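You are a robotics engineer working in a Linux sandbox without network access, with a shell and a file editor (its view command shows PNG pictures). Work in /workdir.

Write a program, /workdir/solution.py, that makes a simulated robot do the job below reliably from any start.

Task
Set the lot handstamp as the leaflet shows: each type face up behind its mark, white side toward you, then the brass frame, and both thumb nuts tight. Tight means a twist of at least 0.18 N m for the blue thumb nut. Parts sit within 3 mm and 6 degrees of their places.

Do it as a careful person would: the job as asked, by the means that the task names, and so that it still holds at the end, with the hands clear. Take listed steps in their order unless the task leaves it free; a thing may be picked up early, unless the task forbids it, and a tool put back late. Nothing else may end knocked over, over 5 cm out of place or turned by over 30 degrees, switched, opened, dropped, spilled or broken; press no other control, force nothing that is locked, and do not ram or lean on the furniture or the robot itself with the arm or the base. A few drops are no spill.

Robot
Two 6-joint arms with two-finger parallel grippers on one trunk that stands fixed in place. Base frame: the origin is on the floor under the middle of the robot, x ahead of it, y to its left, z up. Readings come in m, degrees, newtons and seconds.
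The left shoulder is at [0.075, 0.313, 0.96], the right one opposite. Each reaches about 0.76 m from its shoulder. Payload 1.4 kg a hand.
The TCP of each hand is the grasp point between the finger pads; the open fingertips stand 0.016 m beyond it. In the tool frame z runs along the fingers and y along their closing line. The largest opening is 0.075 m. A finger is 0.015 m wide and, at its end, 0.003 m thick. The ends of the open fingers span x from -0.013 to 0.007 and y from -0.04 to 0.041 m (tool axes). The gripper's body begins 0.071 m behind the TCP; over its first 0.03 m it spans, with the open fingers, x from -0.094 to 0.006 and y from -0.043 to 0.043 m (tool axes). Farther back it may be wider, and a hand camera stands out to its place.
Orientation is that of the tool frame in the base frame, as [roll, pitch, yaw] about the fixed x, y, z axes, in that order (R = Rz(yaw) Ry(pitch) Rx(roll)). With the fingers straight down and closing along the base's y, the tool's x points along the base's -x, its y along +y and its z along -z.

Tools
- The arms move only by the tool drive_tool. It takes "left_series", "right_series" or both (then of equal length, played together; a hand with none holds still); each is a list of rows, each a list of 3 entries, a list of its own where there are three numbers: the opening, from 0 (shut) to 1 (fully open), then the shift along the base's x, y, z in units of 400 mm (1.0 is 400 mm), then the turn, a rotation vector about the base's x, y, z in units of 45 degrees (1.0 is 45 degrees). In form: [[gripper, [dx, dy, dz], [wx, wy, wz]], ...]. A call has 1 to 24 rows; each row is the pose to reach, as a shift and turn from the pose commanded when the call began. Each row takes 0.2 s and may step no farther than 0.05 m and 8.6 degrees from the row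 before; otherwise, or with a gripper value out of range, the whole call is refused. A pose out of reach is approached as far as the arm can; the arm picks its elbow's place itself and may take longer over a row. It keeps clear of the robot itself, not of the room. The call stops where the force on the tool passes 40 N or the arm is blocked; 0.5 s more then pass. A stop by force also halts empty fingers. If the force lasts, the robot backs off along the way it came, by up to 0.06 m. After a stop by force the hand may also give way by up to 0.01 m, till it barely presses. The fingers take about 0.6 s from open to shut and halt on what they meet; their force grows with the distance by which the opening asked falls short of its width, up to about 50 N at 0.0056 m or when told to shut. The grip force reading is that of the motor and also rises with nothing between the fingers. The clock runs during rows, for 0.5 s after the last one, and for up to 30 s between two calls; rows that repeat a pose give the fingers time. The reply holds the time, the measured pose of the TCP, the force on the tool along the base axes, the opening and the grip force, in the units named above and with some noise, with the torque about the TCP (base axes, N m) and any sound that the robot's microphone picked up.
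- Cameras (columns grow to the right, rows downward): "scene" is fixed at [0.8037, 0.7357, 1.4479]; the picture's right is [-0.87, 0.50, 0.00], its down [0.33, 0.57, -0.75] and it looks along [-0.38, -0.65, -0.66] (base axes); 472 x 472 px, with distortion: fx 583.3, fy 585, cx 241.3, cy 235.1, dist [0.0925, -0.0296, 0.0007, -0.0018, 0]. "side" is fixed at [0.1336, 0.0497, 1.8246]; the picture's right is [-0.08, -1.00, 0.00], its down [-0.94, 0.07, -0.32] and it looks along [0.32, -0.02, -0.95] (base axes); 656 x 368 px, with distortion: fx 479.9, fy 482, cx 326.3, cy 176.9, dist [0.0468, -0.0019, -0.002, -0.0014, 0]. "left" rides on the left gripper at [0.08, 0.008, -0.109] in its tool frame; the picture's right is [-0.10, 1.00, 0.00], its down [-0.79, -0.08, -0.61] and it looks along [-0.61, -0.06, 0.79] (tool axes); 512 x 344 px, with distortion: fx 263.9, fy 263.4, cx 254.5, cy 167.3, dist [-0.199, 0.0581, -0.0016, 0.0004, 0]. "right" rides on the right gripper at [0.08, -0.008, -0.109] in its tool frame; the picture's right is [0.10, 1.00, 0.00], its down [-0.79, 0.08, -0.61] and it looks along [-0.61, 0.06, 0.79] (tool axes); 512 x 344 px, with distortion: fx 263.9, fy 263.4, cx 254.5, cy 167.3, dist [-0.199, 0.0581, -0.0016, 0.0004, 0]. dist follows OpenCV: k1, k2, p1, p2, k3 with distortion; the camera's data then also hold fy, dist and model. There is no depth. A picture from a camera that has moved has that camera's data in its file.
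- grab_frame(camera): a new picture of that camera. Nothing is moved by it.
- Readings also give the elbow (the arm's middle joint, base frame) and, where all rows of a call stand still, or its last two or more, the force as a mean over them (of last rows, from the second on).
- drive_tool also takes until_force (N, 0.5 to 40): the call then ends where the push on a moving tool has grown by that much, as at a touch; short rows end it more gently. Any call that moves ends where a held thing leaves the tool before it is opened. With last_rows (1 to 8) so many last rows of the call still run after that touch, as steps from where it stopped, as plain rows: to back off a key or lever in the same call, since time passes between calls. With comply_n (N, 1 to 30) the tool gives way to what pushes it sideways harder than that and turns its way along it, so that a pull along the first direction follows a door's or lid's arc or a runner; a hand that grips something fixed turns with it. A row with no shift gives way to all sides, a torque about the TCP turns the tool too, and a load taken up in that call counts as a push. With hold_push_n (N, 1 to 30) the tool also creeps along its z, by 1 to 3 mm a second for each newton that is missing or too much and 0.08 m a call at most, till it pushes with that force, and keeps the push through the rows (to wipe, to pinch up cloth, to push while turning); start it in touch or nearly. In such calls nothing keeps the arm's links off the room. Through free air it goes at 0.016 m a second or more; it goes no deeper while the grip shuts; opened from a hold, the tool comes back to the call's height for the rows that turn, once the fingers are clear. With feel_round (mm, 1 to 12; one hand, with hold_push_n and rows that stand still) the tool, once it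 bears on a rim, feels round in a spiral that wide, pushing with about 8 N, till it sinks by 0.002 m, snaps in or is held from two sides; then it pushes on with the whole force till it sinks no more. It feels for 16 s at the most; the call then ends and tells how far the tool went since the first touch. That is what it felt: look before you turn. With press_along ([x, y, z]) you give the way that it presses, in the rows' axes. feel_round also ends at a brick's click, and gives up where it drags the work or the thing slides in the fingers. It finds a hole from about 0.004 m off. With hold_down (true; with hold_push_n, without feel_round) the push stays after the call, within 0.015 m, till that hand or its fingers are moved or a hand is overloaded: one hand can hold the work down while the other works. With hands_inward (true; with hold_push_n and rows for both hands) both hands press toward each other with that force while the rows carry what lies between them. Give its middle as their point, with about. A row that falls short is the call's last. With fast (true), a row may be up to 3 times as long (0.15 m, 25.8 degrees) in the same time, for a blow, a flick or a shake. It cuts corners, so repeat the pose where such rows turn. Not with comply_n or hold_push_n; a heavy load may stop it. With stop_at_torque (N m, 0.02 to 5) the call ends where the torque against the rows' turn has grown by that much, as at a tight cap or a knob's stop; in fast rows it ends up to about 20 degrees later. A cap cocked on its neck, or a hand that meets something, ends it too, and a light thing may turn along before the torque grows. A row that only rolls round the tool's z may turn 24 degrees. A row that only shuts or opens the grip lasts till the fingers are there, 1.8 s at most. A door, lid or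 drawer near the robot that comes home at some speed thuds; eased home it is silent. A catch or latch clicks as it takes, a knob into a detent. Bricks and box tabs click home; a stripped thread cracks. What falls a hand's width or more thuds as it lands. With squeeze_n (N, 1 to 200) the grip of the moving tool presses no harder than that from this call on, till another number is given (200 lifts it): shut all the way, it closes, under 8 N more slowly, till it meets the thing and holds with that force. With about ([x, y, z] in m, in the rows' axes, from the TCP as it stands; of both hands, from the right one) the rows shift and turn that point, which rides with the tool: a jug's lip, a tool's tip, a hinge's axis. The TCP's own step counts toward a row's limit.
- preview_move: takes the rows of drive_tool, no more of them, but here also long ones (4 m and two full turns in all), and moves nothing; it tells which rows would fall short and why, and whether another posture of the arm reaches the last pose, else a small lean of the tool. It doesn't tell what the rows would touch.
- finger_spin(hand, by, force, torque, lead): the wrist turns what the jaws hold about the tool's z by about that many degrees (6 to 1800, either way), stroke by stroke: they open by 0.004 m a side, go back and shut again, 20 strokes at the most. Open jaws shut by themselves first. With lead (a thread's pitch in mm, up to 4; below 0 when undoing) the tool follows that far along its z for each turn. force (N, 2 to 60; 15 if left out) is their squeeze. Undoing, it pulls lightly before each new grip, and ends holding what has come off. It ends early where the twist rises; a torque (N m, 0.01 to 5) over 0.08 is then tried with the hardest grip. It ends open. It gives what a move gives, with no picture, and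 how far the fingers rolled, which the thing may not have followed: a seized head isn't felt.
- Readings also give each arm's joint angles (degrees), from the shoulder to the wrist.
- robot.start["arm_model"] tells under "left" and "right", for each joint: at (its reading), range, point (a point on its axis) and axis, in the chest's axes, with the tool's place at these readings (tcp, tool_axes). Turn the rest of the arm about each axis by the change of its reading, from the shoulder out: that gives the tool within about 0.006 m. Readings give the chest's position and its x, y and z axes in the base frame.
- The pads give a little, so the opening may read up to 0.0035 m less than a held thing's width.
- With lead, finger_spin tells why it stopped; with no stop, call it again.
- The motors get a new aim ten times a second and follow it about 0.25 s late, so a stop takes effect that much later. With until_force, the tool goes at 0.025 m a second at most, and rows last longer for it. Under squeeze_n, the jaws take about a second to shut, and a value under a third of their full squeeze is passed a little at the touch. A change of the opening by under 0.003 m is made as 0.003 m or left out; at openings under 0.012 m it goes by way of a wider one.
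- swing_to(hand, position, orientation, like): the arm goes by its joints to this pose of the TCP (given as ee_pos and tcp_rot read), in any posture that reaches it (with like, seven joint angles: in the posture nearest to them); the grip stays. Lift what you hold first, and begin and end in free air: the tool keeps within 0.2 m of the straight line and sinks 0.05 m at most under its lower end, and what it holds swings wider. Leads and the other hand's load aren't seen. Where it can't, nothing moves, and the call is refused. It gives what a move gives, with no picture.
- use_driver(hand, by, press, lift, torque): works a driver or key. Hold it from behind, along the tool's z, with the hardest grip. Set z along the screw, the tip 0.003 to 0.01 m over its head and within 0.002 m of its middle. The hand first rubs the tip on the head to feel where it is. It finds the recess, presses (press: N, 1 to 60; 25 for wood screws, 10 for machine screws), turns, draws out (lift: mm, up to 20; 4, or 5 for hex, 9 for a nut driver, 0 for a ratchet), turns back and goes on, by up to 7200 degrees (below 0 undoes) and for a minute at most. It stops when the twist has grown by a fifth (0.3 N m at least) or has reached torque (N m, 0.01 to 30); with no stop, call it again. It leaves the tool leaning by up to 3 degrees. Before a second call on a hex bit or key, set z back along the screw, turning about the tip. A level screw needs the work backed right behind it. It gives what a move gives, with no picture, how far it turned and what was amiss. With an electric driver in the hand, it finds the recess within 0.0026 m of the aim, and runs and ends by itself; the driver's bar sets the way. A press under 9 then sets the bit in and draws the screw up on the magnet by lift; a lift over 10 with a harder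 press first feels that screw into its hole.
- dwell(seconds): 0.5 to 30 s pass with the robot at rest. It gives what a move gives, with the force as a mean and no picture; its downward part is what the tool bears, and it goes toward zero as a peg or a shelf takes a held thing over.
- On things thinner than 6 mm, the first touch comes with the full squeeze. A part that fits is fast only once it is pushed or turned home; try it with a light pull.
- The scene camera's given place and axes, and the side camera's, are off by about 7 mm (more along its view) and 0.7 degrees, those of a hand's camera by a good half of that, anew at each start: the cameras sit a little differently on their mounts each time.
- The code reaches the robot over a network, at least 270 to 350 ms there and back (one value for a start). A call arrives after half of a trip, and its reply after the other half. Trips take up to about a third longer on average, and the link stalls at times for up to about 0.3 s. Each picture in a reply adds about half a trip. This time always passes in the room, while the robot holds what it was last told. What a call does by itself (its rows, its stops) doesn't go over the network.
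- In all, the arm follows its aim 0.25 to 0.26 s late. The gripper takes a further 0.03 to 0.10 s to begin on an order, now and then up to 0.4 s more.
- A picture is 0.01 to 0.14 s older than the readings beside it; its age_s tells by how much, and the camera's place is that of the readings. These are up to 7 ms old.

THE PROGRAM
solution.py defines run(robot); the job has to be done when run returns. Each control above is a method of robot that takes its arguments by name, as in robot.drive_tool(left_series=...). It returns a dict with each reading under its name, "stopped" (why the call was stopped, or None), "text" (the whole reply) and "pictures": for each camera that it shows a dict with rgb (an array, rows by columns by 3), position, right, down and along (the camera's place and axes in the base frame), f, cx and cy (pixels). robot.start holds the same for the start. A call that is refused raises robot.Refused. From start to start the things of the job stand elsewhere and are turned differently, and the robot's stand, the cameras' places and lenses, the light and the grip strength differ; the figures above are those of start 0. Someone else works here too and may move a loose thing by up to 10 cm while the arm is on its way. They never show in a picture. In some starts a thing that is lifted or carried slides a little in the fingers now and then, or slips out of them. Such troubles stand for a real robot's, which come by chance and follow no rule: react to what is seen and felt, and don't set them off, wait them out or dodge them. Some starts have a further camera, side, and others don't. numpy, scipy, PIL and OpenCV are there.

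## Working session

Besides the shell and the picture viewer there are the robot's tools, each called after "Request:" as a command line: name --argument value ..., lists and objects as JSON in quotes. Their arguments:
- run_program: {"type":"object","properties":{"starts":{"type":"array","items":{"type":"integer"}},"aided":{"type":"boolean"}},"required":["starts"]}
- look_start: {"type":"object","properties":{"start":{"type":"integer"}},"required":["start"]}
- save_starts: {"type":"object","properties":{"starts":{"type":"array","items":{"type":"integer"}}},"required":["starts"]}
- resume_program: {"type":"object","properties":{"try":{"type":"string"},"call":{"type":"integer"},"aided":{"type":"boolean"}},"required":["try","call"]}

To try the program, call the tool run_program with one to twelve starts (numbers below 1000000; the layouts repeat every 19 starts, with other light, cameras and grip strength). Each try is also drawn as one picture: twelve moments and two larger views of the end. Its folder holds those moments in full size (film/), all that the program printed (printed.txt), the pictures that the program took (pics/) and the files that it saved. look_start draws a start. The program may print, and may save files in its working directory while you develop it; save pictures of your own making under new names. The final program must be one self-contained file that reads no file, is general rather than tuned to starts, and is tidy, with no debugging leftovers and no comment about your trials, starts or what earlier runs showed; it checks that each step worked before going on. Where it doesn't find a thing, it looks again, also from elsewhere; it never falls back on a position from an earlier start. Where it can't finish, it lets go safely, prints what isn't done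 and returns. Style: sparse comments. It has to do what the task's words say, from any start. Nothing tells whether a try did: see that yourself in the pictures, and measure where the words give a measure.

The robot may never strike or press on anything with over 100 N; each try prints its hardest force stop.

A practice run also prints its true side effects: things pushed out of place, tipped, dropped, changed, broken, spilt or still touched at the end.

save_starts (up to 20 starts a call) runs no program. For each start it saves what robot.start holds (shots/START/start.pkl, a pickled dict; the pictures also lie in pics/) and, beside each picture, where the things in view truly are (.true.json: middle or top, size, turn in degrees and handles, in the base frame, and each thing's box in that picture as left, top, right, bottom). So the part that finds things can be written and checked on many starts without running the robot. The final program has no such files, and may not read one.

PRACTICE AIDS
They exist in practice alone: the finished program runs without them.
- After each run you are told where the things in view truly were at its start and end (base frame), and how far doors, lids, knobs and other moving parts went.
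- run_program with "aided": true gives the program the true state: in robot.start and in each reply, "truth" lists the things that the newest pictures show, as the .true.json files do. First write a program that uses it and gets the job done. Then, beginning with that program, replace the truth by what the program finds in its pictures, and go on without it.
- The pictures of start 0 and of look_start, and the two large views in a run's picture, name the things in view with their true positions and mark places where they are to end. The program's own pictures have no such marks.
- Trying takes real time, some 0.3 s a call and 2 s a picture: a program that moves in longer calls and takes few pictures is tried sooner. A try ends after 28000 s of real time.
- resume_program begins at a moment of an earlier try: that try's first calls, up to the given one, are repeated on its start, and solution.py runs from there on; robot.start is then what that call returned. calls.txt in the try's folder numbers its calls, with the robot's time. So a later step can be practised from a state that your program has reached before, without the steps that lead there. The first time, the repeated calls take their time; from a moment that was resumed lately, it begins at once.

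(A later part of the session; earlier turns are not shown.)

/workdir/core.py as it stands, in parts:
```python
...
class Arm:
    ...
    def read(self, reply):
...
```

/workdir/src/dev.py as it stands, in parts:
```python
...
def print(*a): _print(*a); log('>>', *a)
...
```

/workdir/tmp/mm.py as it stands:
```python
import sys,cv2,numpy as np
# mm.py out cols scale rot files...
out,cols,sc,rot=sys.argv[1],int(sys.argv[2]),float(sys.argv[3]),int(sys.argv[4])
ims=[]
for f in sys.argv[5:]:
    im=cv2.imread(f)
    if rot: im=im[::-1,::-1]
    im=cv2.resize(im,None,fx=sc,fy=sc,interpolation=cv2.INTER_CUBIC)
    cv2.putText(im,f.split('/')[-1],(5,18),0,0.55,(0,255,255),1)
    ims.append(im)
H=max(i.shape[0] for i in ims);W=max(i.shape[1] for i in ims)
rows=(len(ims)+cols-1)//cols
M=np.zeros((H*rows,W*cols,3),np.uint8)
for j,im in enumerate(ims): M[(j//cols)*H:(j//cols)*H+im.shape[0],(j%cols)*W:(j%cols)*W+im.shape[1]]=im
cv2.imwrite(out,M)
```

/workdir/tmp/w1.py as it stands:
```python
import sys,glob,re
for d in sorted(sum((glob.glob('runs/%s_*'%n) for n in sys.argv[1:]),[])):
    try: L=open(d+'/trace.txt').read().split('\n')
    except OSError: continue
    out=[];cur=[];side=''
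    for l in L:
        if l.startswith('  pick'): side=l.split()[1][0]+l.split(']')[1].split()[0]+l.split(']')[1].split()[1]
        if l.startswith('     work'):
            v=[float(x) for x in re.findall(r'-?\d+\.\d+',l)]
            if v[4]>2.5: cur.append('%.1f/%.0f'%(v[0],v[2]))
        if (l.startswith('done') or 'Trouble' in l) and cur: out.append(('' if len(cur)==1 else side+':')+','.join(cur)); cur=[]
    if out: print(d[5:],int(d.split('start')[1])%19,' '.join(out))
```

```bash
cd /workdir; cat tmp/fin2.py; python tmp/fin2.py 065; python tmp/w1.py 065 | tail -12
```

```text
import sys,glob,re
for f in sorted(glob.glob('runs/%s*/trace.txt'%sys.argv[1])):
    print(f[5:17]); cur={}; on=False; lines=open(f).read().split('\n')
    last=max([i for i,l in enumerate(lines) if l.startswith('done add_type')] or [0])
    for l in lines[last:]:
        m=re.match(r'  offset type (.).*-> (.*)',l)
        if m: 
            if m[2]!='None': cur[m[1]]=float(m[2])
        elif cur and (len(cur)==8 or l.startswith('done')):
            print('    '+' '.join('%4.1f'%cur.get(g,9) for g in 'LOT47293')); cur={}
        if l.startswith('done') and 'add_type' not in l: print('  ',l)
065_start323
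     0.2 -0.4 -0.5 -1.2 -1.5 -2.3 -2.4 -2.7
   done check_line clock 494 cpu 2
   done set_frame clock 613 cpu 7
     2.0  1.3  0.7  0.1  0.0 -0.4 -0.8 -1.1
    -0.0 -0.4 -0.7 -1.0 -1.0 -0.3 -0.6 -1.0
   done spread_line clock 642 cpu 4
    -0.0 -0.4 -0.7 -1.0 -1.4 -0.3 -0.6 -1.1
   done inspect clock 647 cpu 2
   done fit_nut clock 1274 cpu 14
   done fit_nut clock 1670 cpu 8
   done put_back clock 1680 cpu 1
   done put_back clock 1684 cpu 1
   done put_back clock 1694 cpu 1
   done put_back clock 1698 cpu 1
     0.2 -0.3 -0.5 -0.9 -1.0 -0.3 -0.8 -1.1
   done inspect clock 1710 cpu 2
   done clear_hand clock 1713 cpu 0
   done park clock 1718 cpu 0
065_start324
     3.1  2.4  2.0  1.7  1.2  0.8  0.6  0.2
   done check_line clock 608 cpu 2
   done set_frame clock 725 cpu 6
     2.1  1.9  1.5  0.8  0.6  0.4  0.1 -0.3
     1.2  0.9  0.6  0.4  0.7 -0.0  0.0 -0.3
   done spread_line clock 751 cpu 4
     1.5  0.8  0.5  0.3  0.6  0.3 -0.1 -0.4
   done inspect clock 755 cpu 2
   done fit_nut clock 1166 cpu 7
   done fit_nut clock 1730 cpu 11
     1.3  1.0  1.0  0.7  1.3  0.5  0.5 -0.3
   done inspect clock 1734 cpu 2
   done clear_hand clock 1738 cpu 0
   done park clock 1743 cpu 0
065_start326
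     0.0 -0.7 -1.0 -1.5 -1.5 -2.1 -2.5 -3.0
   done check_line clock 581 cpu 2
   done set_frame clock 735 cpu 12
     1.7  0.9  0.6  0.3 -0.2 -0.5 -0.9 -1.2
   done spread_line clock 740 cpu 2
     1.6  0.8  0.6  0.3  0.3 -0.4 -0.8 -1.1
   done inspect clock 744 cpu 2
   done fit_nut clock 1129 cpu 8
   done fit_nut clock 1565 cpu 8
   done put_back clock 1574 cpu 1
   done put_back clock 1578 cpu 1
   done put_back clock 1584 cpu 1
   done put_back clock 1597 cpu 1
     1.1  0.6  0.4  0.0 -0.2 -0.6 -1.0 -1.4
   done inspect clock 1609 cpu 2
   done clear_hand clock 1612 cpu 0
   done park clock 1617 cpu 0
065_start331
     2.2  2.0  1.8  1.4  1.5  0.7  0.4  0.0
   done check_line clock 422 cpu 2
   done set_frame clock 532 cpu 6
     2.0  2.1  1.8  1.4  1.4  0.7  0.4 -0.1
     1.9  1.7  1.6  1.3  1.5  0.7  0.4 -0.0
     1.2  0.6  1.2  0.9  1.4  0.7  0.3 -0.1
   done spread_line clock 585 cpu 7
     1.2  0.5  1.1  0.9  1.5  0.7  0.4 -0.0
   done inspect clock 589 cpu 2
   done fit_nut clock 946 cpu 7
   done fit_nut clock 1426 cpu 11
     0.6  0.2  0.5  0.4  0.8  0.4 -0.2 -0.5
   done inspect clock 1431 cpu 2
   done clear_hand clock 1434 cpu 0
   done park clock 1440 cpu 0
065_start334
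     2.9  2.5  2.1  1.7  1.5  0.8  0.4 -0.2
   done check_line clock 592 cpu 2
   done set_frame clock 685 cpu 6
     2.4  2.1  1.6  1.2  1.0  0.4  0.0 -0.6
     1.7  1.3  1.0  0.7  1.0  0.5  0.1 -0.5
   done spread_line clock 712 cpu 4
     1.6  1.3  0.9  0.2  0.7  0.4  0.0 -0.3
   done inspect clock 716 cpu 2
   done fit_nut clock 1094 cpu 8
   done fit_nut clock 1524 cpu 8
     0.3 -0.1  0.9  0.8  1.0  0.4 -0.1 -0.3
   done inspect clock 1529 cpu 2
   done clear_hand clock 1532 cpu 0
   done park clock 1537 cpu 0
065_start335
     2.8  2.4  2.1  1.3  1.5  1.0  0.4 -0.0
   done check_line clock 622 cpu 2
   done set_frame clock 946 cpu 11
     0.9  0.7  0.5 -0.2 -0.1 -0.4 -0.5 -0.8
   done spread_line clock 952 cpu 2
     1.4  0.9  0.6 -0.1 -0.4 -0.4 -0.6 -0.5
   done inspect clock 956 cpu 2
   done fit_nut clock 1370 cpu 8
   done fit_nut clock 1750 cpu 7
   done put_back clock 1760 cpu 1
   done put_back clock 1764 cpu 1
   done put_back clock 1774 cpu 1
   done put_back clock 1777 cpu 1
    -0.4 -0.8 -1.1  0.6 -1.2 -1.5 -1.9 -2.2
   done inspect clock 1798 cpu 6
   done clear_hand clock 1799 cpu 0
   done park clock 1805 cpu 0
065_start336
     0.1 -0.2 -0.8 -1.1 -1.3 -2.2 -2.6 -2.7
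   done check_line clock 685 cpu 2
   done set_frame clock 794 cpu 5
     0.2 -0.3 -0.6 -0.9 -1.2 -1.8 -2.2 -2.5
     0.5 -0.2 -0.5 -1.2  0.3  0.1 -0.2 -0.9
   done spread_line clock 821 cpu 4
     0.3 -0.1 -0.4 -0.7  0.6  0.2 -0.1 -0.8
   done inspect clock 825 cpu 2
   done fit_nut clock 1329 cpu 12
   done fit_nut clock 1771 cpu 9
     0.2 -0.3 -0.6 -1.0 -0.3 -0.3 -0.6 -1.3
   done inspect clock 1782 cpu 2
   done clear_hand clock 1786 cpu 0
   done park clock 1791 cpu 0
065_start338
     2.8  2.4  2.0  1.6  1.6  0.9  0.6  0.0
   done check_line clock 411 cpu 2
   done set_frame clock 517 cpu 5
     2.7  1.9  1.7  1.2  1.2  0.6  0.4 -0.1
     1.6  1.2  0.9  0.6  0.8  0.5  0.1 -0.3
   done spread_line clock 545 cpu 4
     1.8  1.6  1.3  0.7  0.9  0.5  0.2 -0.3
   done inspect clock 549 cpu 2
   done fit_nut clock 1002 cpu 9
   done fit_nut clock 1486 cpu 12
     1.7  1.5  1.2  0.9  0.7  0.2 -0.1 -0.4
   done inspect clock 1490 cpu 2
   done clear_hand clock 1494 cpu 0
   done park clock 1499 cpu 0
065_start323 0 0.5/18 -0.3/18 -0.6/16 1.2/17 1.9/17 1.5/17 ly90t0:0.0/17,1.3/17 0.5/15
065_start324 1 -1.3/16 -0.6/16 0.2/16 -0.5/17 0.2/17 1.4/17 1.7/17 -0.1/16
065_start326 3 -0.6/16 0.1/17 -0.0/18 0.8/16 ly90t10:0.5/20,1.1/16 0.7/17 0.0/18 1.4/17
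065_start331 8 2.2/18 0.8/18 2.0/17 1.7/16 0.8/16 1.1/16 0.3/16 0.8/18
065_start334 11 -0.1/16 0.5/16 0.6/15 0.4/16 0.5/16 0.8/17 1.9/17 1.1/16
065_start335 12 1.4/17 0.9/16 1.3/16 1.0/17 0.5/16 0.7/16 0.6/16 0.7/16
065_start336 13 -0.1/15 0.1/17 0.2/17 1.3/16 0.6/17 0.9/16 -0.5/17 0.7/17
065_start338 15 2.5/18 1.1/14 0.9/16 0.1/14 1.8/16 1.8/16 1.1/16 0.3/16
```

```bash
cd /workdir; cat src/dev.py; grep -n -i -B12 -A12 "trouble" runs/065_start335/trace.txt | cut -c1-220 | head -120
```

```text
# ---- development harness
import pickle, time, sys, traceback, io
np.set_printoptions(precision=1, suppress=True, linewidth=170)
NAMES = {'letter l': 'L', 'letter o': 'O', 'letter t': 'T', 'letter e': 'E', 'letter f': 'F', 'figure one': '1', 'figure two': '2', 'figure three': '3', 'figure four': '4', 'figure five': '5', 'figure seven': '7', 'figure nine': '9'}
def s6(g): return '[%.1f %.1f %.1f | %.1f %.1f %.1f]' % (*g[:3], *(g[3:] / DEG))
def sp(T): return s6(gap(T, pose()))
TRACE = []
def log(*a): TRACE.append(' '.join(map(str, a)))
_print = print
def print(*a): _print(*a); log('>>', *a)
class Proxy:
    def __init__(s, r): s.r = r; s.n = 0; s.start = r.start; s.Refused = r.Refused; s.log = []; s.last = r.start
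    def __getattr__(s, k):
        f = getattr(s.r, k)
        def g(**kw):
            s.n += 1; out = f(**kw); s.last = out
            s.log.append((k, kw, {a: b for a, b in out.items() if a != 'pictures'}))
            if out.get('stopped'): log('   STOP', out['stopped'])
            for l in out.get('text', '').split('\n'):
                if 'sound' in l or 'thud' in l or 'click' in l or 'crack' in l: log('   SOUND', l)
            return out
        return g
def resume(robot, f):
    class U(pickle.Unpickler):
        def find_class(s, m, n): return globals()[n] if n in globals() and isinstance(globals()[n], type) else super().find_class(m, n)
    j, Dev.n = U(open('/workdir/runs/' + f, 'rb')).load(); j.robot = robot; j.grudges = collections.Counter(); j.leaflet = j.bodies[2]; j.sights = []
    j.__dict__.setdefault('used_spots', []); j.__dict__.setdefault('troubled', False); j.__dict__.setdefault('homes', {b.name: b.T for b in j.loose() if b.sure and b.spare and b.standing_type})
    for a in j.arms: a.robot = robot; a.caution = 0
    for b in j.bodies: b.name = b.kind if b.kind in ('nut', 'frame') else b.name
    return j
def fz(a): return 'F%s M%s o%.1f f%.0f' % (a.reply[a.side + '_contact_force'], a.reply[a.side + '_wrist_torque'], a.opening, a.reply[a.side + '_finger_force'])
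def gs(g):
    R = g.tool[:3, :3]; return 'y%d t%d c%.1f' % (round(np.degrees(np.arctan2(-R[0, 1], R[1, 1]))), round(np.degrees(np.arccos(-R[2, 2]))), g.cost)
def short(x):
    if isinstance(x, Arm): return x.side
    if isinstance(x, Body): return x.name + sp(x.T)
    if isinstance(x, Grip): return gs(x)
    if isinstance(x, np.ndarray): return sp(x) if x.shape == (4, 4) else str(x)
    if isinstance(x, (list, tuple)): return '(' + ' '.join(map(short, x)) + ')' if len(x) < 9 else '...'
    if isinstance(x, float): return '%.1f' % x
    return str(x)
def origin(start):
    things = start['truth']; things = things['things'] if isinstance(things, dict) else things
    c = np.array([t['centre'][:2] for t in things if t['name'].endswith('type')]) * 1000
    best = max(((x, y) for x in (428, 478, 528) for y in range(-100, 101, 50)), key=lambda o: (norm(c[:, None] - o - RACK_PLACES, axis=-1) < 3).sum())
    return np.array((*best, 722.))
_adjust, LAST = adjust, {}
def adjust(view, edges, *a, **k):
    LAST['edges'] = edges; return _adjust(view, edges, *a, **k)
class Dev(Job):
    n = 0; org = None; merit = 0
    def place_camera(self, *a):
        self.share = super().place_camera(*a); return self.share
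    def look(self, arm):
        before = arm.tool; self.edges = None; g0 = arm.anchor
        pre = dict(marks=self.block.print_edges, bodies=[(b.name, b.T.copy(), b.doubt.copy(), b.holder is not None, b.seated) for b in self.bodies], tool=before, doubt=arm.camera_doubt(), mount=arm.mount, opening=arm.opening, side=arm.side, tint=arm.tint, grip=arm.grip, reading=arm.reading)
        try: super().look(arm); ok = True; self.edges = LAST['edges']
        except Unseen: ok = False
        v = self.view; Dev.n += 1
        im = cv2.resize((255 * (v.rgb[:, :, ::-1] / 255) ** .7).astype(np.uint8), None, fx=2, fy=2, interpolation=cv2.INTER_CUBIC)
        if self.edges is not None and len(self.edges):
            e = self.edges; o, w, p, r = e.measure(v, np.array([b.T for b in e.bodies]), 2)
            for u, good in zip(v.project(p), abs(o) < 1): cv2.circle(im, tuple((((u + .5) * 2 - .5) * 16).astype(int)), 8, (0, 255, 0) if good else (255, 0, 255), -1, cv2.LINE_AA, 4)
        cv2.imwrite('k%03d.jpg' % Dev.n, im[::-1, ::-1], [cv2.IMWRITE_JPEG_QUALITY, 85])
        pre.update(pic=dict(rgb=v.rgb, f=v.focal[0], fy=v.focal[1], cx=v.centre[0], cy=v.centre[1], dist=v.dist), T=v.T, after=[b.T.copy() for b in self.bodies], truth=self.robot.last.get('truth'))
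        pickle.dump(pre, open('k%03d.pkl' % Dev.n, 'wb'))
        slid = gap(pose(-10 * Z) @ arm.anchor @ inv(pose(-10 * Z) @ g0), pose()) if arm.held else None
        tr = ''; things = self.robot.last.get('truth') or []
        if isinstance(things, dict): things = things.get('things', [])
        if things and self.org is None: self.org = origin(self.robot.start)
        if things and arm.held:
            b = arm.held; pts = carried(b.T, b.outline); mid = carried(b.T, ((b.outline.min(0) + b.outline.max(0)) / 2)[None])[0]
            c = [t for t in things if t['name'].split()[-1] == b.kind]
            if c:
                t = min(c, key=lambda t: norm(np.array(t['centre']) * 1000 - self.org - mid))
                tr = ' TRUE%s y%.0f t%.0f/%.0f' % (np.array(t['centre']) * 1000 - self.org - mid, (t['yaw'] + 90 - yaw_of(b.T) + 90) % 180 - 90, t.get('tilt', -1), np.degrees(np.arccos(min(b.T[2, 2], 1))))
        log('    k%03d %s t%.0f %.2f%s' % (Dev.n, arm.side[0], arm.reply['clock'], self.share, '' if ok else ' FAILED'), s6(gap(arm.tool, before)), ' '.join('%s:%d/%d' % (b.name.split()[-1], 100 * f[1], f[0]) for b, f in self.found.items() if b.kind != 'fixed' and norm(b.T[:3, 3] - arm.tool[:3, 3]) < 90 or b is self.block),
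            ('held ' + sp(arm.held.T) + (' SLID ' + s6(slid) if norm(slid[:3]) > 1.5 or norm(slid[3:]) > 3 * DEG else '')) if arm.held else '', tr)
        if not ok: raise Unseen('unseen')
    def take_stock(self, arm, *a):
        before = list(self.bodies); super().take_stock(arm, *a)
        gone = [b for b in before if b not in self.bodies and (b.name != UNREAD or not b.standing_type)]; new = [b for b in self.bodies if b not in before]
        if gone or new: log('   stock', *['-' + short(b) for b in gone], *['+' + short(b) + '!' * int(b.sure) for b in new])
    def work(self, arm, *a):
        super().work(arm, *a); log('     work', sp(inv(self.block.T) @ arm.held.T), fz(arm))
    def ck(self, name):
        r = self.robot; self.robot = None; v = self.view; self.view = self.edges = None; self.sights = []
        for a in self.arms: a.robot = None; a.reply = {k: x for k, x in a.reply.items() if k != 'pictures'}
        pickle.dump((self, Dev.n), open(name + '.ck', 'wb')); self.robot = r; self.view = v
        for a in self.arms: a.robot = r
        log('checkpoint', name, 'call', r.n)
    def persist(self, step, *a, **k):
        self.ck('c%d' % self.robot.n); t = time.process_time()
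        def wrapped(*b):
            try: return step(*b)
            except Trouble: raise
            except Exception: print(traceback.format_exc()); raise
        try: return super().persist(wrapped, *a, **k)
        finally: log('done', step.__name__, 'clock %.0f cpu %.0f' % (max(a.reply['clock'] for a in self.arms), time.process_time() - t)); open('trace.txt', 'w').write('\n'.join(TRACE))
def traced(cls, name, show=False):
    f = getattr(cls, name)
    @functools.wraps(f)
    def g(self, *a, **k):
        if not show: log(' ', name, *map(short, a))
        out = f(self, *a, **k)
        if show: log(' ', name, *map(short, a), '->', short(out))
        return out
    setattr(Dev, name, g)
for _n in ('pick', 'put', 'view_from', 'clear_hand', 'move_aside', 'check_line', 'put_back'): traced(Job, _n)
for _n in ('offset', 'strokes_for', 'in_the_way'): traced(Job, _n, True)
_tremble, _send = Arm.tremble, Arm.send
def tremble(self, tools, forces=(0, 0, 0), *a, **k):
    out = _tremble(self, tools, forces, *a, **k)
    if self.held and len(tools) > 2: log('     tremble', 'push' if np.any(forces) else '', sp(self.held.T), fz(self))
    return out
def send(self, aims, openings, may_stop=False, **k):
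    out = _send(self, aims, openings, may_stop, **k)
    if may_stop: log('     send', len(aims), sp(self.tool @ inv(pose(axes=DOWN))), fz(self))
    return out
_settle = Arm.settle
def settle(self, goal, within, *a):
    try: _settle(self, goal, within, *a)
    finally:
        if np.abs(gap(goal, self.tool)[:3]).max() > within + 0.5: log('     settle', within, s6(gap(goal, self.tool)), fz(self))
Arm.tremble, Arm.send, Arm.settle = tremble, send, settle
def run(robot):
    p = Proxy(robot)
    try: main(p)
    except Exception: print(traceback.format_exc())
    open('trace.txt', 'w').write('\n'.join(TRACE))
    pickle.dump(p.log, open('log.pkl', 'wb'))
def finish(job, stage):
    for stage in (stage, job.leave):
        try: stage()
        except (Trouble, job.robot.Refused) as trouble: print('Stopped:', trouble)
    print('Not done: ' + ', '.join(job.undone()) if job.undone() else 'The handstamp is set.')
def main(robot):
    job = Dev(robot); finish(job, job.do)
import types as _t
_m = sys.modules['devmod'] = _t.ModuleType('devmod')
for _k, _v in list(globals().items()):
    if isinstance(_v, type) and _v.__module__ == __name__: _v.__module__ = 'devmod'; setattr(_m, _k, _v)
255-    k127 r t819 0.68 [0.3 -0.6 -0.2 | 0.0 0.0 0.0] block:100/3 9:84/56 2:64/27 3:47/44 L:100/8 7:91/15 4:53/21 O:70/15 T:65/10 frame:30/152 held [0.7 1.0 57.7 | -0.0 0.2 -0.2]  TRUE[ 0.3 -1.  -3.7] y0 t1/0
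256-     tremble  [3.0 5.0 54.7 | 0.8 -0.7 0.2] F[-2.5, -1.2, -1.2] M[-0.13, 0.01, -0.02] o39.4 f52
257-     tremble push [3.3 4.6 54.2 | 0.8 -0.5 -0.0] F[1.9, 0.7, 0.3] M[-0.03, 0.07, -0.03] o39.4 f51
258-     tremble push [2.3 3.3 53.8 | 1.1 -0.7 -0.1] F[-1.4, -0.1, -1.1] M[-0.04, 0.03, 0.02] o39.4 f52
259-     tremble push [1.5 3.1 54.2 | 1.2 -0.7 -0.2] F[-0.3, -0.2, -1.6] M[0.01, 0.0, -0.01] o39.4 f52
260-     tremble push [-1.0 -1.1 49.4 | 0.5 -0.5 -0.2] F[0.5, 1.1, -2.0] M[-0.04, 0.02, -0.05] o39.4 f51
261-     tremble push [-1.4 -0.7 38.6 | -0.6 -0.1 -0.2] F[-1.8, 0.5, -4.0] M[0.07, -0.05, 0.0] o39.4 f52
262-     tremble  [-0.4 1.6 40.6 | -0.0 0.1 0.1] F[-2.7, -0.4, -4.1] M[0.0, 0.03, -0.02] o39.4 f51
263-     tremble push [-0.6 -1.0 34.5 | -0.5 0.2 -0.0] F[2.1, 1.7, -3.3] M[-0.01, 0.03, 0.05] o39.4 f52
264-     tremble  [0.4 1.3 30.0 | 0.2 -0.1 0.0] F[0.3, 0.3, -3.3] M[-0.04, 0.01, 0.03] o39.4 f52
265-     tremble push [0.5 0.9 28.7 | 0.2 0.0 0.1] F[0.7, 1.3, -0.3] M[-0.04, 0.07, 0.02] o39.4 f52
266-    k128 r t871 0.75 [0.1 1.0 2.2 | 0.2 -0.0 -0.2] block:78/51 9:79/55 2:83/45 3:63/61 L:83/27 7:54/26 4:87/25 O:62/45 T:68/41 frame:87/73 held [0.9 1.2 28.0 | -4.5 -0.1 -0.1] SLID [-1.0 0.0 2.7 | 0.0 -8.0 -0.0]  TRU
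267:>> Trouble: a pose was out of reach
268-  clear_hand
269-     send 3 [-0.5 -6.6 85.5 | 16.0 16.6 -89.1] F[-1.8, -1.5, -0.2] M[-0.01, -0.03, -0.03] o49.4 f0
270-  pick left frame[0.1 0.4 26.4 | -4.8 -0.0 -0.1] y90 t30 c1.9
271-    k129 l t890 0.77 [1.0 -0.1 2.2 | 0.5 -0.5 0.1] block:42/85 9:55/36 2:80/37 3:65/27 7:64/29 4:62/23 O:68/30 T:57/17 frame:89/96  
272-    k130 l t892 0.79 [-0.5 -1.6 0.4 | -0.0 0.0 -0.2] block:69/89 9:88/39 2:77/54 3:92/31 L:46/36 7:56/32 4:81/27 O:79/26 T:45/21 frame:86/89  
273-     send 2 [1.5 9.5 43.8 | -27.9 27.6 86.7] F[-1.7, -0.9, 2.9] M[0.09, -0.07, 0.02] o39.8 f53
274-    k131 l t896 0.77 [-0.9 -0.2 0.3 | -0.1 -0.0 0.1] block:72/30 9:95/35 2:89/57 3:100/33 L:34/64 7:79/46 4:91/44 O:82/35 T:79/27 frame:42/61  
275-    k132 l t898 0.68 [0.2 0.2 -2.2 | 0.3 0.1 -0.1] block:100/9 9:90/30 2:89/35 3:85/31 L:55/30 7:43/27 4:78/19 O:69/24 T:48/10 frame:48/178 held [0.3 0.4 66.3 | 0.1 -0.1 -0.1]  TRUE[-1.2  0.6  0.7] y0 t1/0
276-    k133 l t901 0.73 [-0.3 0.0 -0.7 | 0.1 0.1 -0.1] block:20/17 9:74/25 2:84/33 3:90/23 7:94/19 4:65/17 O:95/22 T:100/5 frame:47/179 held [-3.4 1.4 67.1 | 1.1 1.2 -0.1]  TRUE[-0.7  0.6  0.9] y0 t2/2
277-    k134 l t907 0.69 [0.7 0.6 -0.4 | 0.0 0.1 0.1] block:0/3 9:90/39 2:48/45 3:100/27 L:41/26 7:59/32 4:90/22 O:46/24 T:100/17 frame:53/123 held [-0.1 1.8 53.5 | -2.0 0.8 -0.5]  TRUE[0.  0.1 0.5] y0 t1/2
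278-    k135 l t914 0.62 [0.7 1.0 -0.6 | 0.1 0.0 0.2] block:100/21 9:72/32 2:69/41 3:92/27 L:51/27 7:86/30 4:55/34 O:87/19 T:65/14 frame:60/177 held [1.8 -0.0 56.3 | 1.7 -1.1 0.3]  TRUE[-0.7  0.2  0.7] y1 t2/2
279-     tremble  [1.6 -0.6 52.9 | 0.1 -0.6 -0.1] F[-1.6, -1.1, -4.0] M[0.06, -0.01, 0.0] o39.8 f54
--
542-  offset type 2[-0.4 20.2 15.9 | -0.0 0.1 -0.0] -> -1.1
543-  offset type 7[-0.4 5.9 15.9 | -0.0 0.1 -0.0] -> -1.2
544-  offset type 4[-1.3 -2.0 15.9 | -0.1 1.8 -0.2] -> None
545-  offset type T[-0.4 -22.2 15.9 | -0.0 0.1 -0.0] -> -1.0
546-  offset type O[-0.4 -36.3 15.9 | -0.0 0.1 -0.0] -> -0.8
547-  offset type L[-0.4 -50.0 15.9 | -0.0 0.1 -0.0] -> -0.4
548-  view_from [-0.7 -2.  46.6] 50
549-    k178 r t1785 0.71 [-1.2 1.6 -0.7 | -0.2 -0.0 0.2] block:70/155 frame:51/131  
550-  offset type 4[-1.3 -2.0 15.9 | -0.1 1.8 -0.2] -> None
551-  view_from [-0.7 -2.  46.6] 50
552-    k179 r t1788 0.76 [0.8 -0.7 0.6 | 0.0 0.0 -0.2] block:54/135 frame:53/142  
553-  offset type 4[-1.3 -2.0 15.9 | -0.1 1.8 -0.2] -> None
554:>> Trouble: the line does not read right
555-  clear_hand
556-  view_from [-0.4 -0.4 46.6] 50
557-    k180 r t1791 0.77 [0.5 -0.7 -0.2 | -0.0 0.0 -0.1] block:62/136 frame:56/143  
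558-  offset type 3[-0.3 47.6 15.8 | -0.0 0.1 -0.0] -> -2.2
559-  offset type 9[-0.3 33.6 15.8 | -0.0 0.1 -0.0] -> -1.9
560-  offset type 2[-0.3 19.9 15.8 | -0.0 0.1 -0.0] -> -1.5
561-  offset type 7[-0.3 6.0 15.9 | -0.0 0.1 -0.0] -> -1.2
562-  offset type 4[-1.3 -2.0 15.9 | -0.1 1.8 -0.2] -> None
563-  offset type T[-0.4 -22.3 15.9 | -0.0 0.1 -0.0] -> -1.1
564-  offset type O[-0.4 -36.2 15.9 | -0.0 0.1 -0.0] -> -0.8
565-  offset type L[-0.4 -50.0 15.9 | -0.0 0.1 -0.0] -> -0.4
566-  view_from [-0.7 -2.  46.6] 50
```

```bash
cd /workdir; cat > tmp/fin3.py <<'E'
import sys,glob,re
for f in sorted(glob.glob('runs/0[4-9]*/trace.txt')):
    lines=open(f).read().split('\n')
    ins=[i for i,l in enumerate(lines) if l.startswith('done inspect')]
    if len(ins)<2: continue
    out=[]
    for end in ins[:2]:
        cur={}
        for l in lines[max(0,end-60):end]:
            m=re.match(r'  offset type (.).*-> (.*)',l)
            if m and m[2]!='None': cur[m[1]]=float(m[2])
        out.append(cur)
    print(f[5:17],' | '.join(' '.join('%4.1f'%c.get(g,9) for g in 'LOT47293') for c in out), ' max %.1f'%max(abs(v) for v in out[1].values()), 'N' if any('does not read' in l for l in lines) else '')
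E
python tmp/fin3.py; sed -n 318,334p src/g_job.py
```

```text
050_start175  0.0 -0.3 -0.6 -1.0  0.4  0.7  0.4 -0.3 |  0.2 -0.1 -0.3 -1.1  0.6  0.5  0.3 -0.0  max 1.1 
050_start176 -0.2 -0.5 -0.8 -1.1  1.3  0.7  0.2  0.0 | -0.3 -0.7 -0.9 -1.4  0.9  0.2 -0.1 -0.4  max 1.4 
050_start177  1.7  1.5  1.2  0.5  0.5  0.1 -0.2 -0.4 |  1.8  1.5  1.1  0.7  0.8  0.2 -0.5 -0.6  max 1.8 
050_start178  0.1 -0.2 -0.6 -0.9  1.3  0.7  0.2  0.0 | -0.2 -0.5 -1.0 -1.5  0.6  0.1 -0.4 -0.5  max 1.5 
050_start179  0.2 -0.0 -0.4 -0.6  0.9  0.2 -0.2 -0.5 |  0.1 -0.1 -0.4 -0.7  0.5  0.2 -0.4 -0.9  max 0.9 
050_start180 -0.4 -0.8 -1.1 -1.7  0.4  0.0 -0.1 -0.6 |  0.3 -0.1 -0.7 -1.1  0.8  0.4 -0.0 -0.1  max 1.1 
050_start186  0.5  0.3 -0.1 -0.6  0.7  0.5  0.3 -0.1 |  0.5  0.2 -0.0 -0.7  0.5  0.4 -0.2 -0.5  max 0.7 
050_start188  1.2  0.8  0.6  0.2  0.3 -0.5 -0.9 -1.2 |  1.3  0.8  0.6  0.2 -0.1 -0.5 -0.8 -1.1  max 1.3 
056_start200  0.1 -0.3 -0.6 -1.0  1.3  0.6  0.2 -0.1 |  0.5  0.3 -0.2 -0.8  1.4  0.8  0.2  0.0  max 1.4 
056_start202 -0.1 -0.4 -0.8 -1.1 -0.1 -0.4 -0.8 -1.0 |  0.2 -0.2 -0.6 -0.9 -0.8 -1.0 -1.2 -1.8  max 1.8 
057_start226  1.8  1.1  1.6  1.0  1.2  0.6  0.2 -0.1 |  1.0  0.7  1.1  0.6  0.5 -0.1 -0.0 -0.7  max 1.1 
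059_start230  1.6  1.3  1.1  0.8  0.6  0.6  0.3  0.1 |  1.9  1.6  1.4  0.9  0.8  0.7 -0.1 -0.5  max 1.9 
059_start231  0.4  0.1 -0.2 -0.6  0.5  0.2 -0.1 -0.5 |  0.2 -0.0 -0.2 -0.6  0.4 -0.1 -0.4 -1.0  max 1.0 
059_start233  1.8  1.5  1.2  0.9  1.1  0.7  0.3 -0.0 |  1.2  0.8  0.9  0.6  0.4  0.6 -0.1 -0.6  max 1.2 
059_start235  0.3 -0.4 -0.7 -1.3 -0.7 -0.8 -0.9 -1.4 |  1.1  0.8  0.3 -0.3 -0.2 -0.6 -0.7 -1.0  max 1.1 
059_start237  1.3  0.9  0.6  0.2  0.6  0.4 -0.0 -0.2 |  1.3  1.0  0.8  0.4  0.6  0.7  0.1 -0.4  max 1.3 
059_start239  1.6  1.2  0.9  0.6  0.9  0.6  0.2 -0.1 |  1.6  1.2  1.4  0.6  1.2  0.6  0.2 -0.0  max 1.6 
059_start241  0.6  0.3  0.0 -0.6  1.1  0.8  0.5  0.1 |  0.4 -0.2 -0.4 -0.6  0.7  0.4 -0.2 -0.4  max 0.7 
059_start243  1.2  0.5  0.2 -0.0  1.0  0.7  0.2  0.0 |  1.3  1.1  0.6  0.2  1.2  0.9  0.3 -0.1  max 1.3 
060_start256  1.7  1.4  1.0  0.7  0.5  0.6  0.2  0.1 |  2.0  1.5  1.4  1.2  0.8  0.6  0.2 -0.1  max 2.0 
063_start305  1.1  0.7  0.5  0.1  1.0  0.7  0.2 -0.1 |  1.2  0.6  0.5 -0.0  1.0  0.6 -0.1 -0.5  max 1.2 
063_start306  1.4  1.1  0.8  0.5  1.0  0.6  0.2 -0.1 |  1.7  1.1  1.1  0.6  0.9  0.5 -0.2 -0.4  max 1.7 
063_start312  0.7  0.3  0.1 -0.0  1.4  0.7  0.3 -0.1 |  0.7  0.0  0.1 -0.5  0.5 -0.2 -0.3 -0.8  max 0.8 
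063_start314  1.5  1.2  0.9  0.5  0.6 -0.1 -0.4 -0.7 |  1.7  1.5  1.0  0.8  0.6  0.0 -0.6 -0.8  max 1.7 
065_start323 -0.0 -0.4 -0.7 -1.0 -1.4 -0.3 -0.6 -1.1 |  0.2 -0.3 -0.5 -0.9 -1.0 -0.3 -0.8 -1.1  max 1.1 
065_start324  1.5  0.8  0.5  0.3  0.6  0.3 -0.1 -0.4 |  1.3  1.0  1.0  0.7  1.3  0.5  0.5 -0.3  max 1.3 
065_start326  1.6  0.8  0.6  0.3  0.3 -0.4 -0.8 -1.1 |  1.1  0.6  0.4  0.0 -0.2 -0.6 -1.0 -1.4  max 1.4 
065_start331  1.2  0.5  1.1  0.9  1.5  0.7  0.4 -0.0 |  0.6  0.2  0.5  0.4  0.8  0.4 -0.2 -0.5  max 0.8 
065_start334  1.6  1.3  0.9  0.2  0.7  0.4  0.0 -0.3 |  0.3 -0.1  0.9  0.8  1.0  0.4 -0.1 -0.3  max 1.0 
065_start335  1.4  0.9  0.6 -0.1 -0.4 -0.4 -0.6 -0.5 | -0.4 -0.8 -1.1  0.6 -1.2 -1.5 -1.9 -2.2  max 2.2 N
065_start336  0.3 -0.1 -0.4 -0.7  0.6  0.2 -0.1 -0.8 |  0.2 -0.3 -0.6 -1.0 -0.3 -0.3 -0.6 -1.3  max 1.3 
065_start338  1.8  1.6  1.3  0.7  0.9  0.5  0.2 -0.3 |  1.7  1.5  1.2  0.9  0.7  0.2 -0.1 -0.4  max 1.7 

    def slot_place(self, count, side):
        """The pose of a type in a row that is packed from the slot's end toward -side."""
        return self.block.T @ pose((0, side * ((count + 0.5) * TYPE_WIDTH - SLOT_END), SLOT_FLOOR))

    def place_of(self, body):
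        """For planning the line counts as packed, since each new type pushes it together."""
        return self.slot_place(self.line.index(body), self.side) if body in self.line else body.T

    def choose_side(self):
        """Chooses the end of the slot to begin at."""
        types, costs = {glyph: self.find('type ' + glyph) for glyph in LINE}, {}
        for side in (1, -1):
            poses, costs[side] = {body: body.T for body in types.values()}, 0
            for count, glyph in enumerate(LINE[::side]):
                costs[side] += min(self.plan(types[glyph], self.slot_place(count, side))[0], 100)
                types[glyph].T = self.slot_place(count, side)
```

```bash
cd /workdir; grep -n -i -B7 -A6 ">> trouble" runs/065_start326/trace.txt | cut -c1-200 | head -50; grep -n -i -B7 -A8 ">> trouble" runs/065_start323/trace.txt | cut -c1-200 | head -40
```

```text
192-  offset type 3[-0.1 46.9 16.0 | 0.0 0.0 0.1] -> -3.0
193-done check_line clock 581 cpu 2
194-checkpoint c292 call 292
195-  pick right frame[114.8 -212.4 12.0 | -0.1 0.0 0.0] y90 t36 c8.5
196-    k098 r t595 0.74 [1.3 0.4 0.1 | 0.5 -0.4 0.2] block:90/32 frame:79/226  
197-    k099 r t597 0.80 [0.1 -0.1 -0.2 | 0.0 -0.1 -0.0] block:55/5 frame:82/225  
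198-     settle 1.2 [-3.4 1.0 -18.1 | -0.3 1.0 0.3] F[-2.2, -1.3, 4.7] M[-0.02, 0.11, 0.04] o50.3 f0
199:>> Trouble: something holds the right hand back
200-  clear_hand
201-     send 4 [113.0 -221.3 81.9 | 7.5 -39.7 91.8] F[-0.5, 0.5, -0.7] M[0.01, -0.02, 0.01] o50.3 f0
202-  pick right frame[115.1 -212.5 12.0 | -0.1 0.0 -0.0] y90 t36 c14.8
203-    k100 r t610 0.79 [-0.3 0.4 0.5 | 0.0 -0.2 0.0] block:100/20 frame:76/241  
204-    k101 r t612 0.76 [0.7 -0.1 1.2 | 0.0 -0.2 -0.1] nut:86/63 frame:71/258  
205-     send 2 [95.0 -216.3 26.7 | -8.2 -39.1 92.0] F[-0.4, 0.2, 1.0] M[-0.02, 0.12, -0.03] o12.9 f53
--
207-    k103 r t618 0.79 [-1.2 0.1 -1.3 | -0.0 0.3 0.0] block:100/38 frame:63/193 held [114.1 -211.9 53.2 | 0.3 0.4 0.1]  TRUE[-0.1 -1.  -0.2] y-0 t0/0
208-  put right [-125.0 0.0 -12.0 | 0.0 0.0 -10.0]
209-    k104 r t625 0.77 [-2.4 -0.7 -2.4 | -0.5 -0.2 0.5] block:82/235 frame:73/244 held [-131.1 -5.0 27.5 | 1.6 30.3 -9.6]  TRUE[ 0.1 -1.7  2. ] y0 t30/30
210-    k105 r t633 0.81 [-0.3 -0.1 -0.1 | -0.0 0.0 0.0] block:85/248 frame:92/127  
211-  pick left frame[-127.3 -0.9 -12.0 | 0.0 0.2 169.9] y90 t0 c0.0
212-    k106 l t647 0.67 [-0.2 -0.6 0.7 | 0.2 -0.3 0.2] block:89/294 frame:3/204  
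213-   stock -frame[-127.3 -0.9 -12.0 | 0.0 0.2 169.9]
214:>> Trouble: the frame is not where it was
215-  clear_hand
216-     send 4 [-127.6 -0.1 89.0 | -0.3 -0.0 -99.6] F[-0.8, 0.7, -0.3] M[-0.06, -0.02, -0.03] o49.6 f0
217-  view_from [-127.3   -0.9   15. ] 90
218-    k107 l t656 0.74 [-1.0 -2.2 1.7 | -0.2 0.0 -0.5] block:80/234  
219-    k108 l t656 0.72 [-0.0 -0.2 0.3 | 0.1 0.0 0.0] block:83/238  
220-   stock +frame[-133.8 65.0 -11.3 | 0.3 -0.1 -11.4]!
251-  offset type 3[0.3 48.5 16.0 | -0.0 0.0 0.0] -> -1.1
252-done inspect clock 647 cpu 2
253-checkpoint c320 call 320
254-  pick left nut[25.0 -194.8 -0.4 | 0.2 -0.5 -105.9] y60 t40 c3.3
255-    k114 l t652 0.77 [1.4 2.0 -2.0 | 0.2 -0.2 -0.1] nut:5/64  
256-    k115 l t652 0.92 [-0.1 -0.1 0.0 | -0.0 -0.0 -0.1]   
257-   stock -nut[25.0 -194.8 -0.4 | 0.2 -0.5 -105.9] +nut[64.3 -249.4 -0.0 | -0.1 0.0 160.8]!
258:>> Trouble: the nut is not where it was
259-  clear_hand
260-     send 4 [20.1 -183.6 101.7 | -15.7 -38.6 -44.0] F[0.1, 0.0, -0.6] M[0.0, -0.05, 0.0] o41.6 f0
261-  pick right nut[64.3 -249.4 -0.0 | -0.1 0.0 160.8] y-150 t20 c0.8
262-    k116 r t671 0.79 [0.0 -0.8 1.3 | 0.1 0.0 -0.3] block:82/17 nut:90/74 nut:80/64  
263-    k117 r t674 0.80 [-0.8 -0.0 -0.6 | 0.0 0.1 -0.0] block:82/14 nut:81/85 nut:86/69  
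264-     send 2 [55.1 -250.7 17.0 | 0.8 -19.9 5.6] F[-0.8, -0.9, 1.6] M[0.06, 0.05, 0.0] o25.1 f22
265-    k118 r t678 0.85 [0.4 0.4 0.3 | 0.0 -0.1 -0.1] block:100/2 nut:89/104 nut:100/22  
266-    k119 r t680 0.82 [-0.2 -0.1 -0.5 | -0.0 0.1 0.0] block:100/15 nut:80/85 nut:87/36 held [63.1 -249.8 41.3 | 0.9 0.8 155.6]  TRUE[-0.2 -0.3  0.2] y14 t0/1
```

```bash
cd /workdir; grep -n "class Face" -A75 src/c_vision2.py src/c_vision.py | cut -d- -f3- | cut -c1-150 | head -110; sed -n 530,580p runs/065_start335/trace.txt | cut -c1-200; python tmp/mm.py tmp/m.png 2 0.6 0 runs/065_start326/k099.jpg runs/065_start335/k180.jpg
```

```text
src/c_vision2.py:149:class Face:
    """What the top of an upright type near a place reads as, its white side included."""

    YAWS = np.arange(0, 360, 4)
    NAMES = np.array(['type ' + glyph for glyph in GLYPHS])

    def __init__(self, view, place):
        self.place = place
        red = view.sample(view.project(place + face_grid(32)), view.smooth[..., 0] - view.smooth[..., 1])
        light = cv2.GaussianBlur(cv2.dilate(red, cv2.getStructuringElement(cv2.MORPH_ELLIPSE, (13, 13))), (0, 0), 3)
        red = 100 * red / np.maximum(light, 0.4 * max(light[20:-20, 20:-20].max(), 5))
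        shifts = np.lib.stride_tricks.sliding_window_view(red, (45, 45)).reshape(-1, 45 * 45).T
        blur = sum(np.exp(-0.5 * norm(view.project(place + face_grid(7) + z * Z) - view.project(place), axis=-1) ** 2)
                   for z in (-0.6, 0, 0.6))
        faces, windows = face_patterns()
        counts = windows.sum(1, keepdims=True)
        faces = cv2.filter2D(faces.reshape(-1, 45), -1, blur).reshape(len(faces), len(GLYPHS), -1)
        faces = unit(windows[:, None] * (faces - faces @ (windows / counts)[..., None]))
        sizes = np.sqrt(np.maximum(windows @ shifts ** 2 - (windows @ shifts) ** 2 / counts, 1))
        self.maps = np.tensordot(faces, shifts, 1) / sizes[:, None]
        self.fits = self.maps.max(2)
        self.fits += 0.05 * self.white_sides(view, self.best()[2][:3, 3])[:, None]
        self.name, self.fit, self.T = self.best()

    def best(self, allowed=True):
        """The name, fit and pose of the type that fits best."""
        k, g = np.unravel_index(np.where(allowed, self.fits, -1).argmax(), self.fits.shape)
        foot = self.place + face_grid(10).reshape(-1, 3)[self.maps[k, g].argmax()] - FACE * Z
        return str(self.NAMES[g]), self.maps[k, g].max(), yawed(foot, self.YAWS[k])

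    def like(self, name, T, degrees):
        return (self.NAMES == name) & (np.abs((self.YAWS - yaw_of(T) + 180) % 360 - 180) < degrees)[:, None]

    def lead(self, name, T):
        """By how much a type of a name, turned as in a pose, fits better than any other."""
        return self.fits[self.like(name, T, 9)].max(initial=0) - self.fits[~self.like(name, T, 40)].max()

    def white_sides(self, view, foot):
        """For each yaw, from -1 to 1, how well the flank toward the camera agrees with it."""
        turns = np.array([yawed(foot, yaw) for yaw in self.YAWS])
        flank = carried(turns, np.array(list(itertools.product([-8], range(-4, 5, 2), range(10, 31, 2))), float))
        shade = np.log(view.sample(view.project(flank)).mean(-1).clip(0) + 10).reshape(len(turns), 5, -1)
        contrast = np.percentile(shade[..., 5:], 70, (1, 2)) - np.percentile(shade[..., :3], 30, (1, 2))
        facing = -turns[:, :3, 0] @ unit(view.place - foot - 25 * Z)
        white = np.clip((contrast - 0.6) / 0.3, -1, 1) * np.clip(5 * facing - 1, 0, 1) * view.shows(flank).all(1)
        return white - np.roll(white, len(white) // 2)
    k175 r t1774 0.67 [-1.4 -1.0 -0.1 | -0.0 -0.3 -0.3] block:54/96  
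done put_back clock 1774 cpu 1
checkpoint c769 call 769
  put_back type 1
  view_from [ -45.  -216.9   20. ] 55
    k176 r t1777 0.71 [-0.5 1.3 -0.1 | -0.1 0.0 0.1] block:65/83  
done put_back clock 1777 cpu 1
checkpoint c771 call 771
  view_from [-0.4 -0.  46.6] 50
    k177 r t1781 0.75 [0.5 -0.3 -0.6 | -0.2 0.1 -0.0] block:58/139 frame:56/151  
  offset type 3[-0.4 47.7 15.9 | -0.0 0.1 -0.0] -> -2.0
  offset type 9[-0.4 33.9 15.9 | -0.0 0.1 -0.0] -> -1.6
  offset type 2[-0.4 20.2 15.9 | -0.0 0.1 -0.0] -> -1.1
  offset type 7[-0.4 5.9 15.9 | -0.0 0.1 -0.0] -> -1.2
  offset type 4[-1.3 -2.0 15.9 | -0.1 1.8 -0.2] -> None
  offset type T[-0.4 -22.2 15.9 | -0.0 0.1 -0.0] -> -1.0
  offset type O[-0.4 -36.3 15.9 | -0.0 0.1 -0.0] -> -0.8
  offset type L[-0.4 -50.0 15.9 | -0.0 0.1 -0.0] -> -0.4
  view_from [-0.7 -2.  46.6] 50
    k178 r t1785 0.71 [-1.2 1.6 -0.7 | -0.2 -0.0 0.2] block:70/155 frame:51/131  
  offset type 4[-1.3 -2.0 15.9 | -0.1 1.8 -0.2] -> None
  view_from [-0.7 -2.  46.6] 50
    k179 r t1788 0.76 [0.8 -0.7 0.6 | 0.0 0.0 -0.2] block:54/135 frame:53/142  
  offset type 4[-1.3 -2.0 15.9 | -0.1 1.8 -0.2] -> None
>> Trouble: the line does not read right
  clear_hand
  view_from [-0.4 -0.4 46.6] 50
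    k180 r t1791 0.77 [0.5 -0.7 -0.2 | -0.0 0.0 -0.1] block:62/136 frame:56/143  
  offset type 3[-0.3 47.6 15.8 | -0.0 0.1 -0.0] -> -2.2
  offset type 9[-0.3 33.6 15.8 | -0.0 0.1 -0.0] -> -1.9
  offset type 2[-0.3 19.9 15.8 | -0.0 0.1 -0.0] -> -1.5
  offset type 7[-0.3 6.0 15.9 | -0.0 0.1 -0.0] -> -1.2
  offset type 4[-1.3 -2.0 15.9 | -0.1 1.8 -0.2] -> None
  offset type T[-0.4 -22.3 15.9 | -0.0 0.1 -0.0] -> -1.1
  offset type O[-0.4 -36.2 15.9 | -0.0 0.1 -0.0] -> -0.8
  offset type L[-0.4 -50.0 15.9 | -0.0 0.1 -0.0] -> -0.4
  view_from [-0.7 -2.  46.6] 50
    k181 r t1795 0.75 [-1.0 1.6 0.0 | 0.0 -0.0 0.1] block:62/136 frame:52/134  
  offset type 4[-1.2 -2.4 15.9 | -0.2 1.8 -0.1] -> None
  view_from [-0.7 -2.4 46.6] 50
    k182 r t1798 0.72 [-0.6 0.8 -0.4 | -0.1 -0.1 0.1] block:63/155 frame:56/130  
  offset type 4[-0.3 -6.4 15.9 | -0.0 0.1 -0.0] -> 0.6
done inspect clock 1798 cpu 6
checkpoint c784 call 784
  clear_hand
done clear_hand clock 1799 cpu 0
checkpoint c785 call 785
done park clock 1805 cpu 0
>> The handstamp is set.
```

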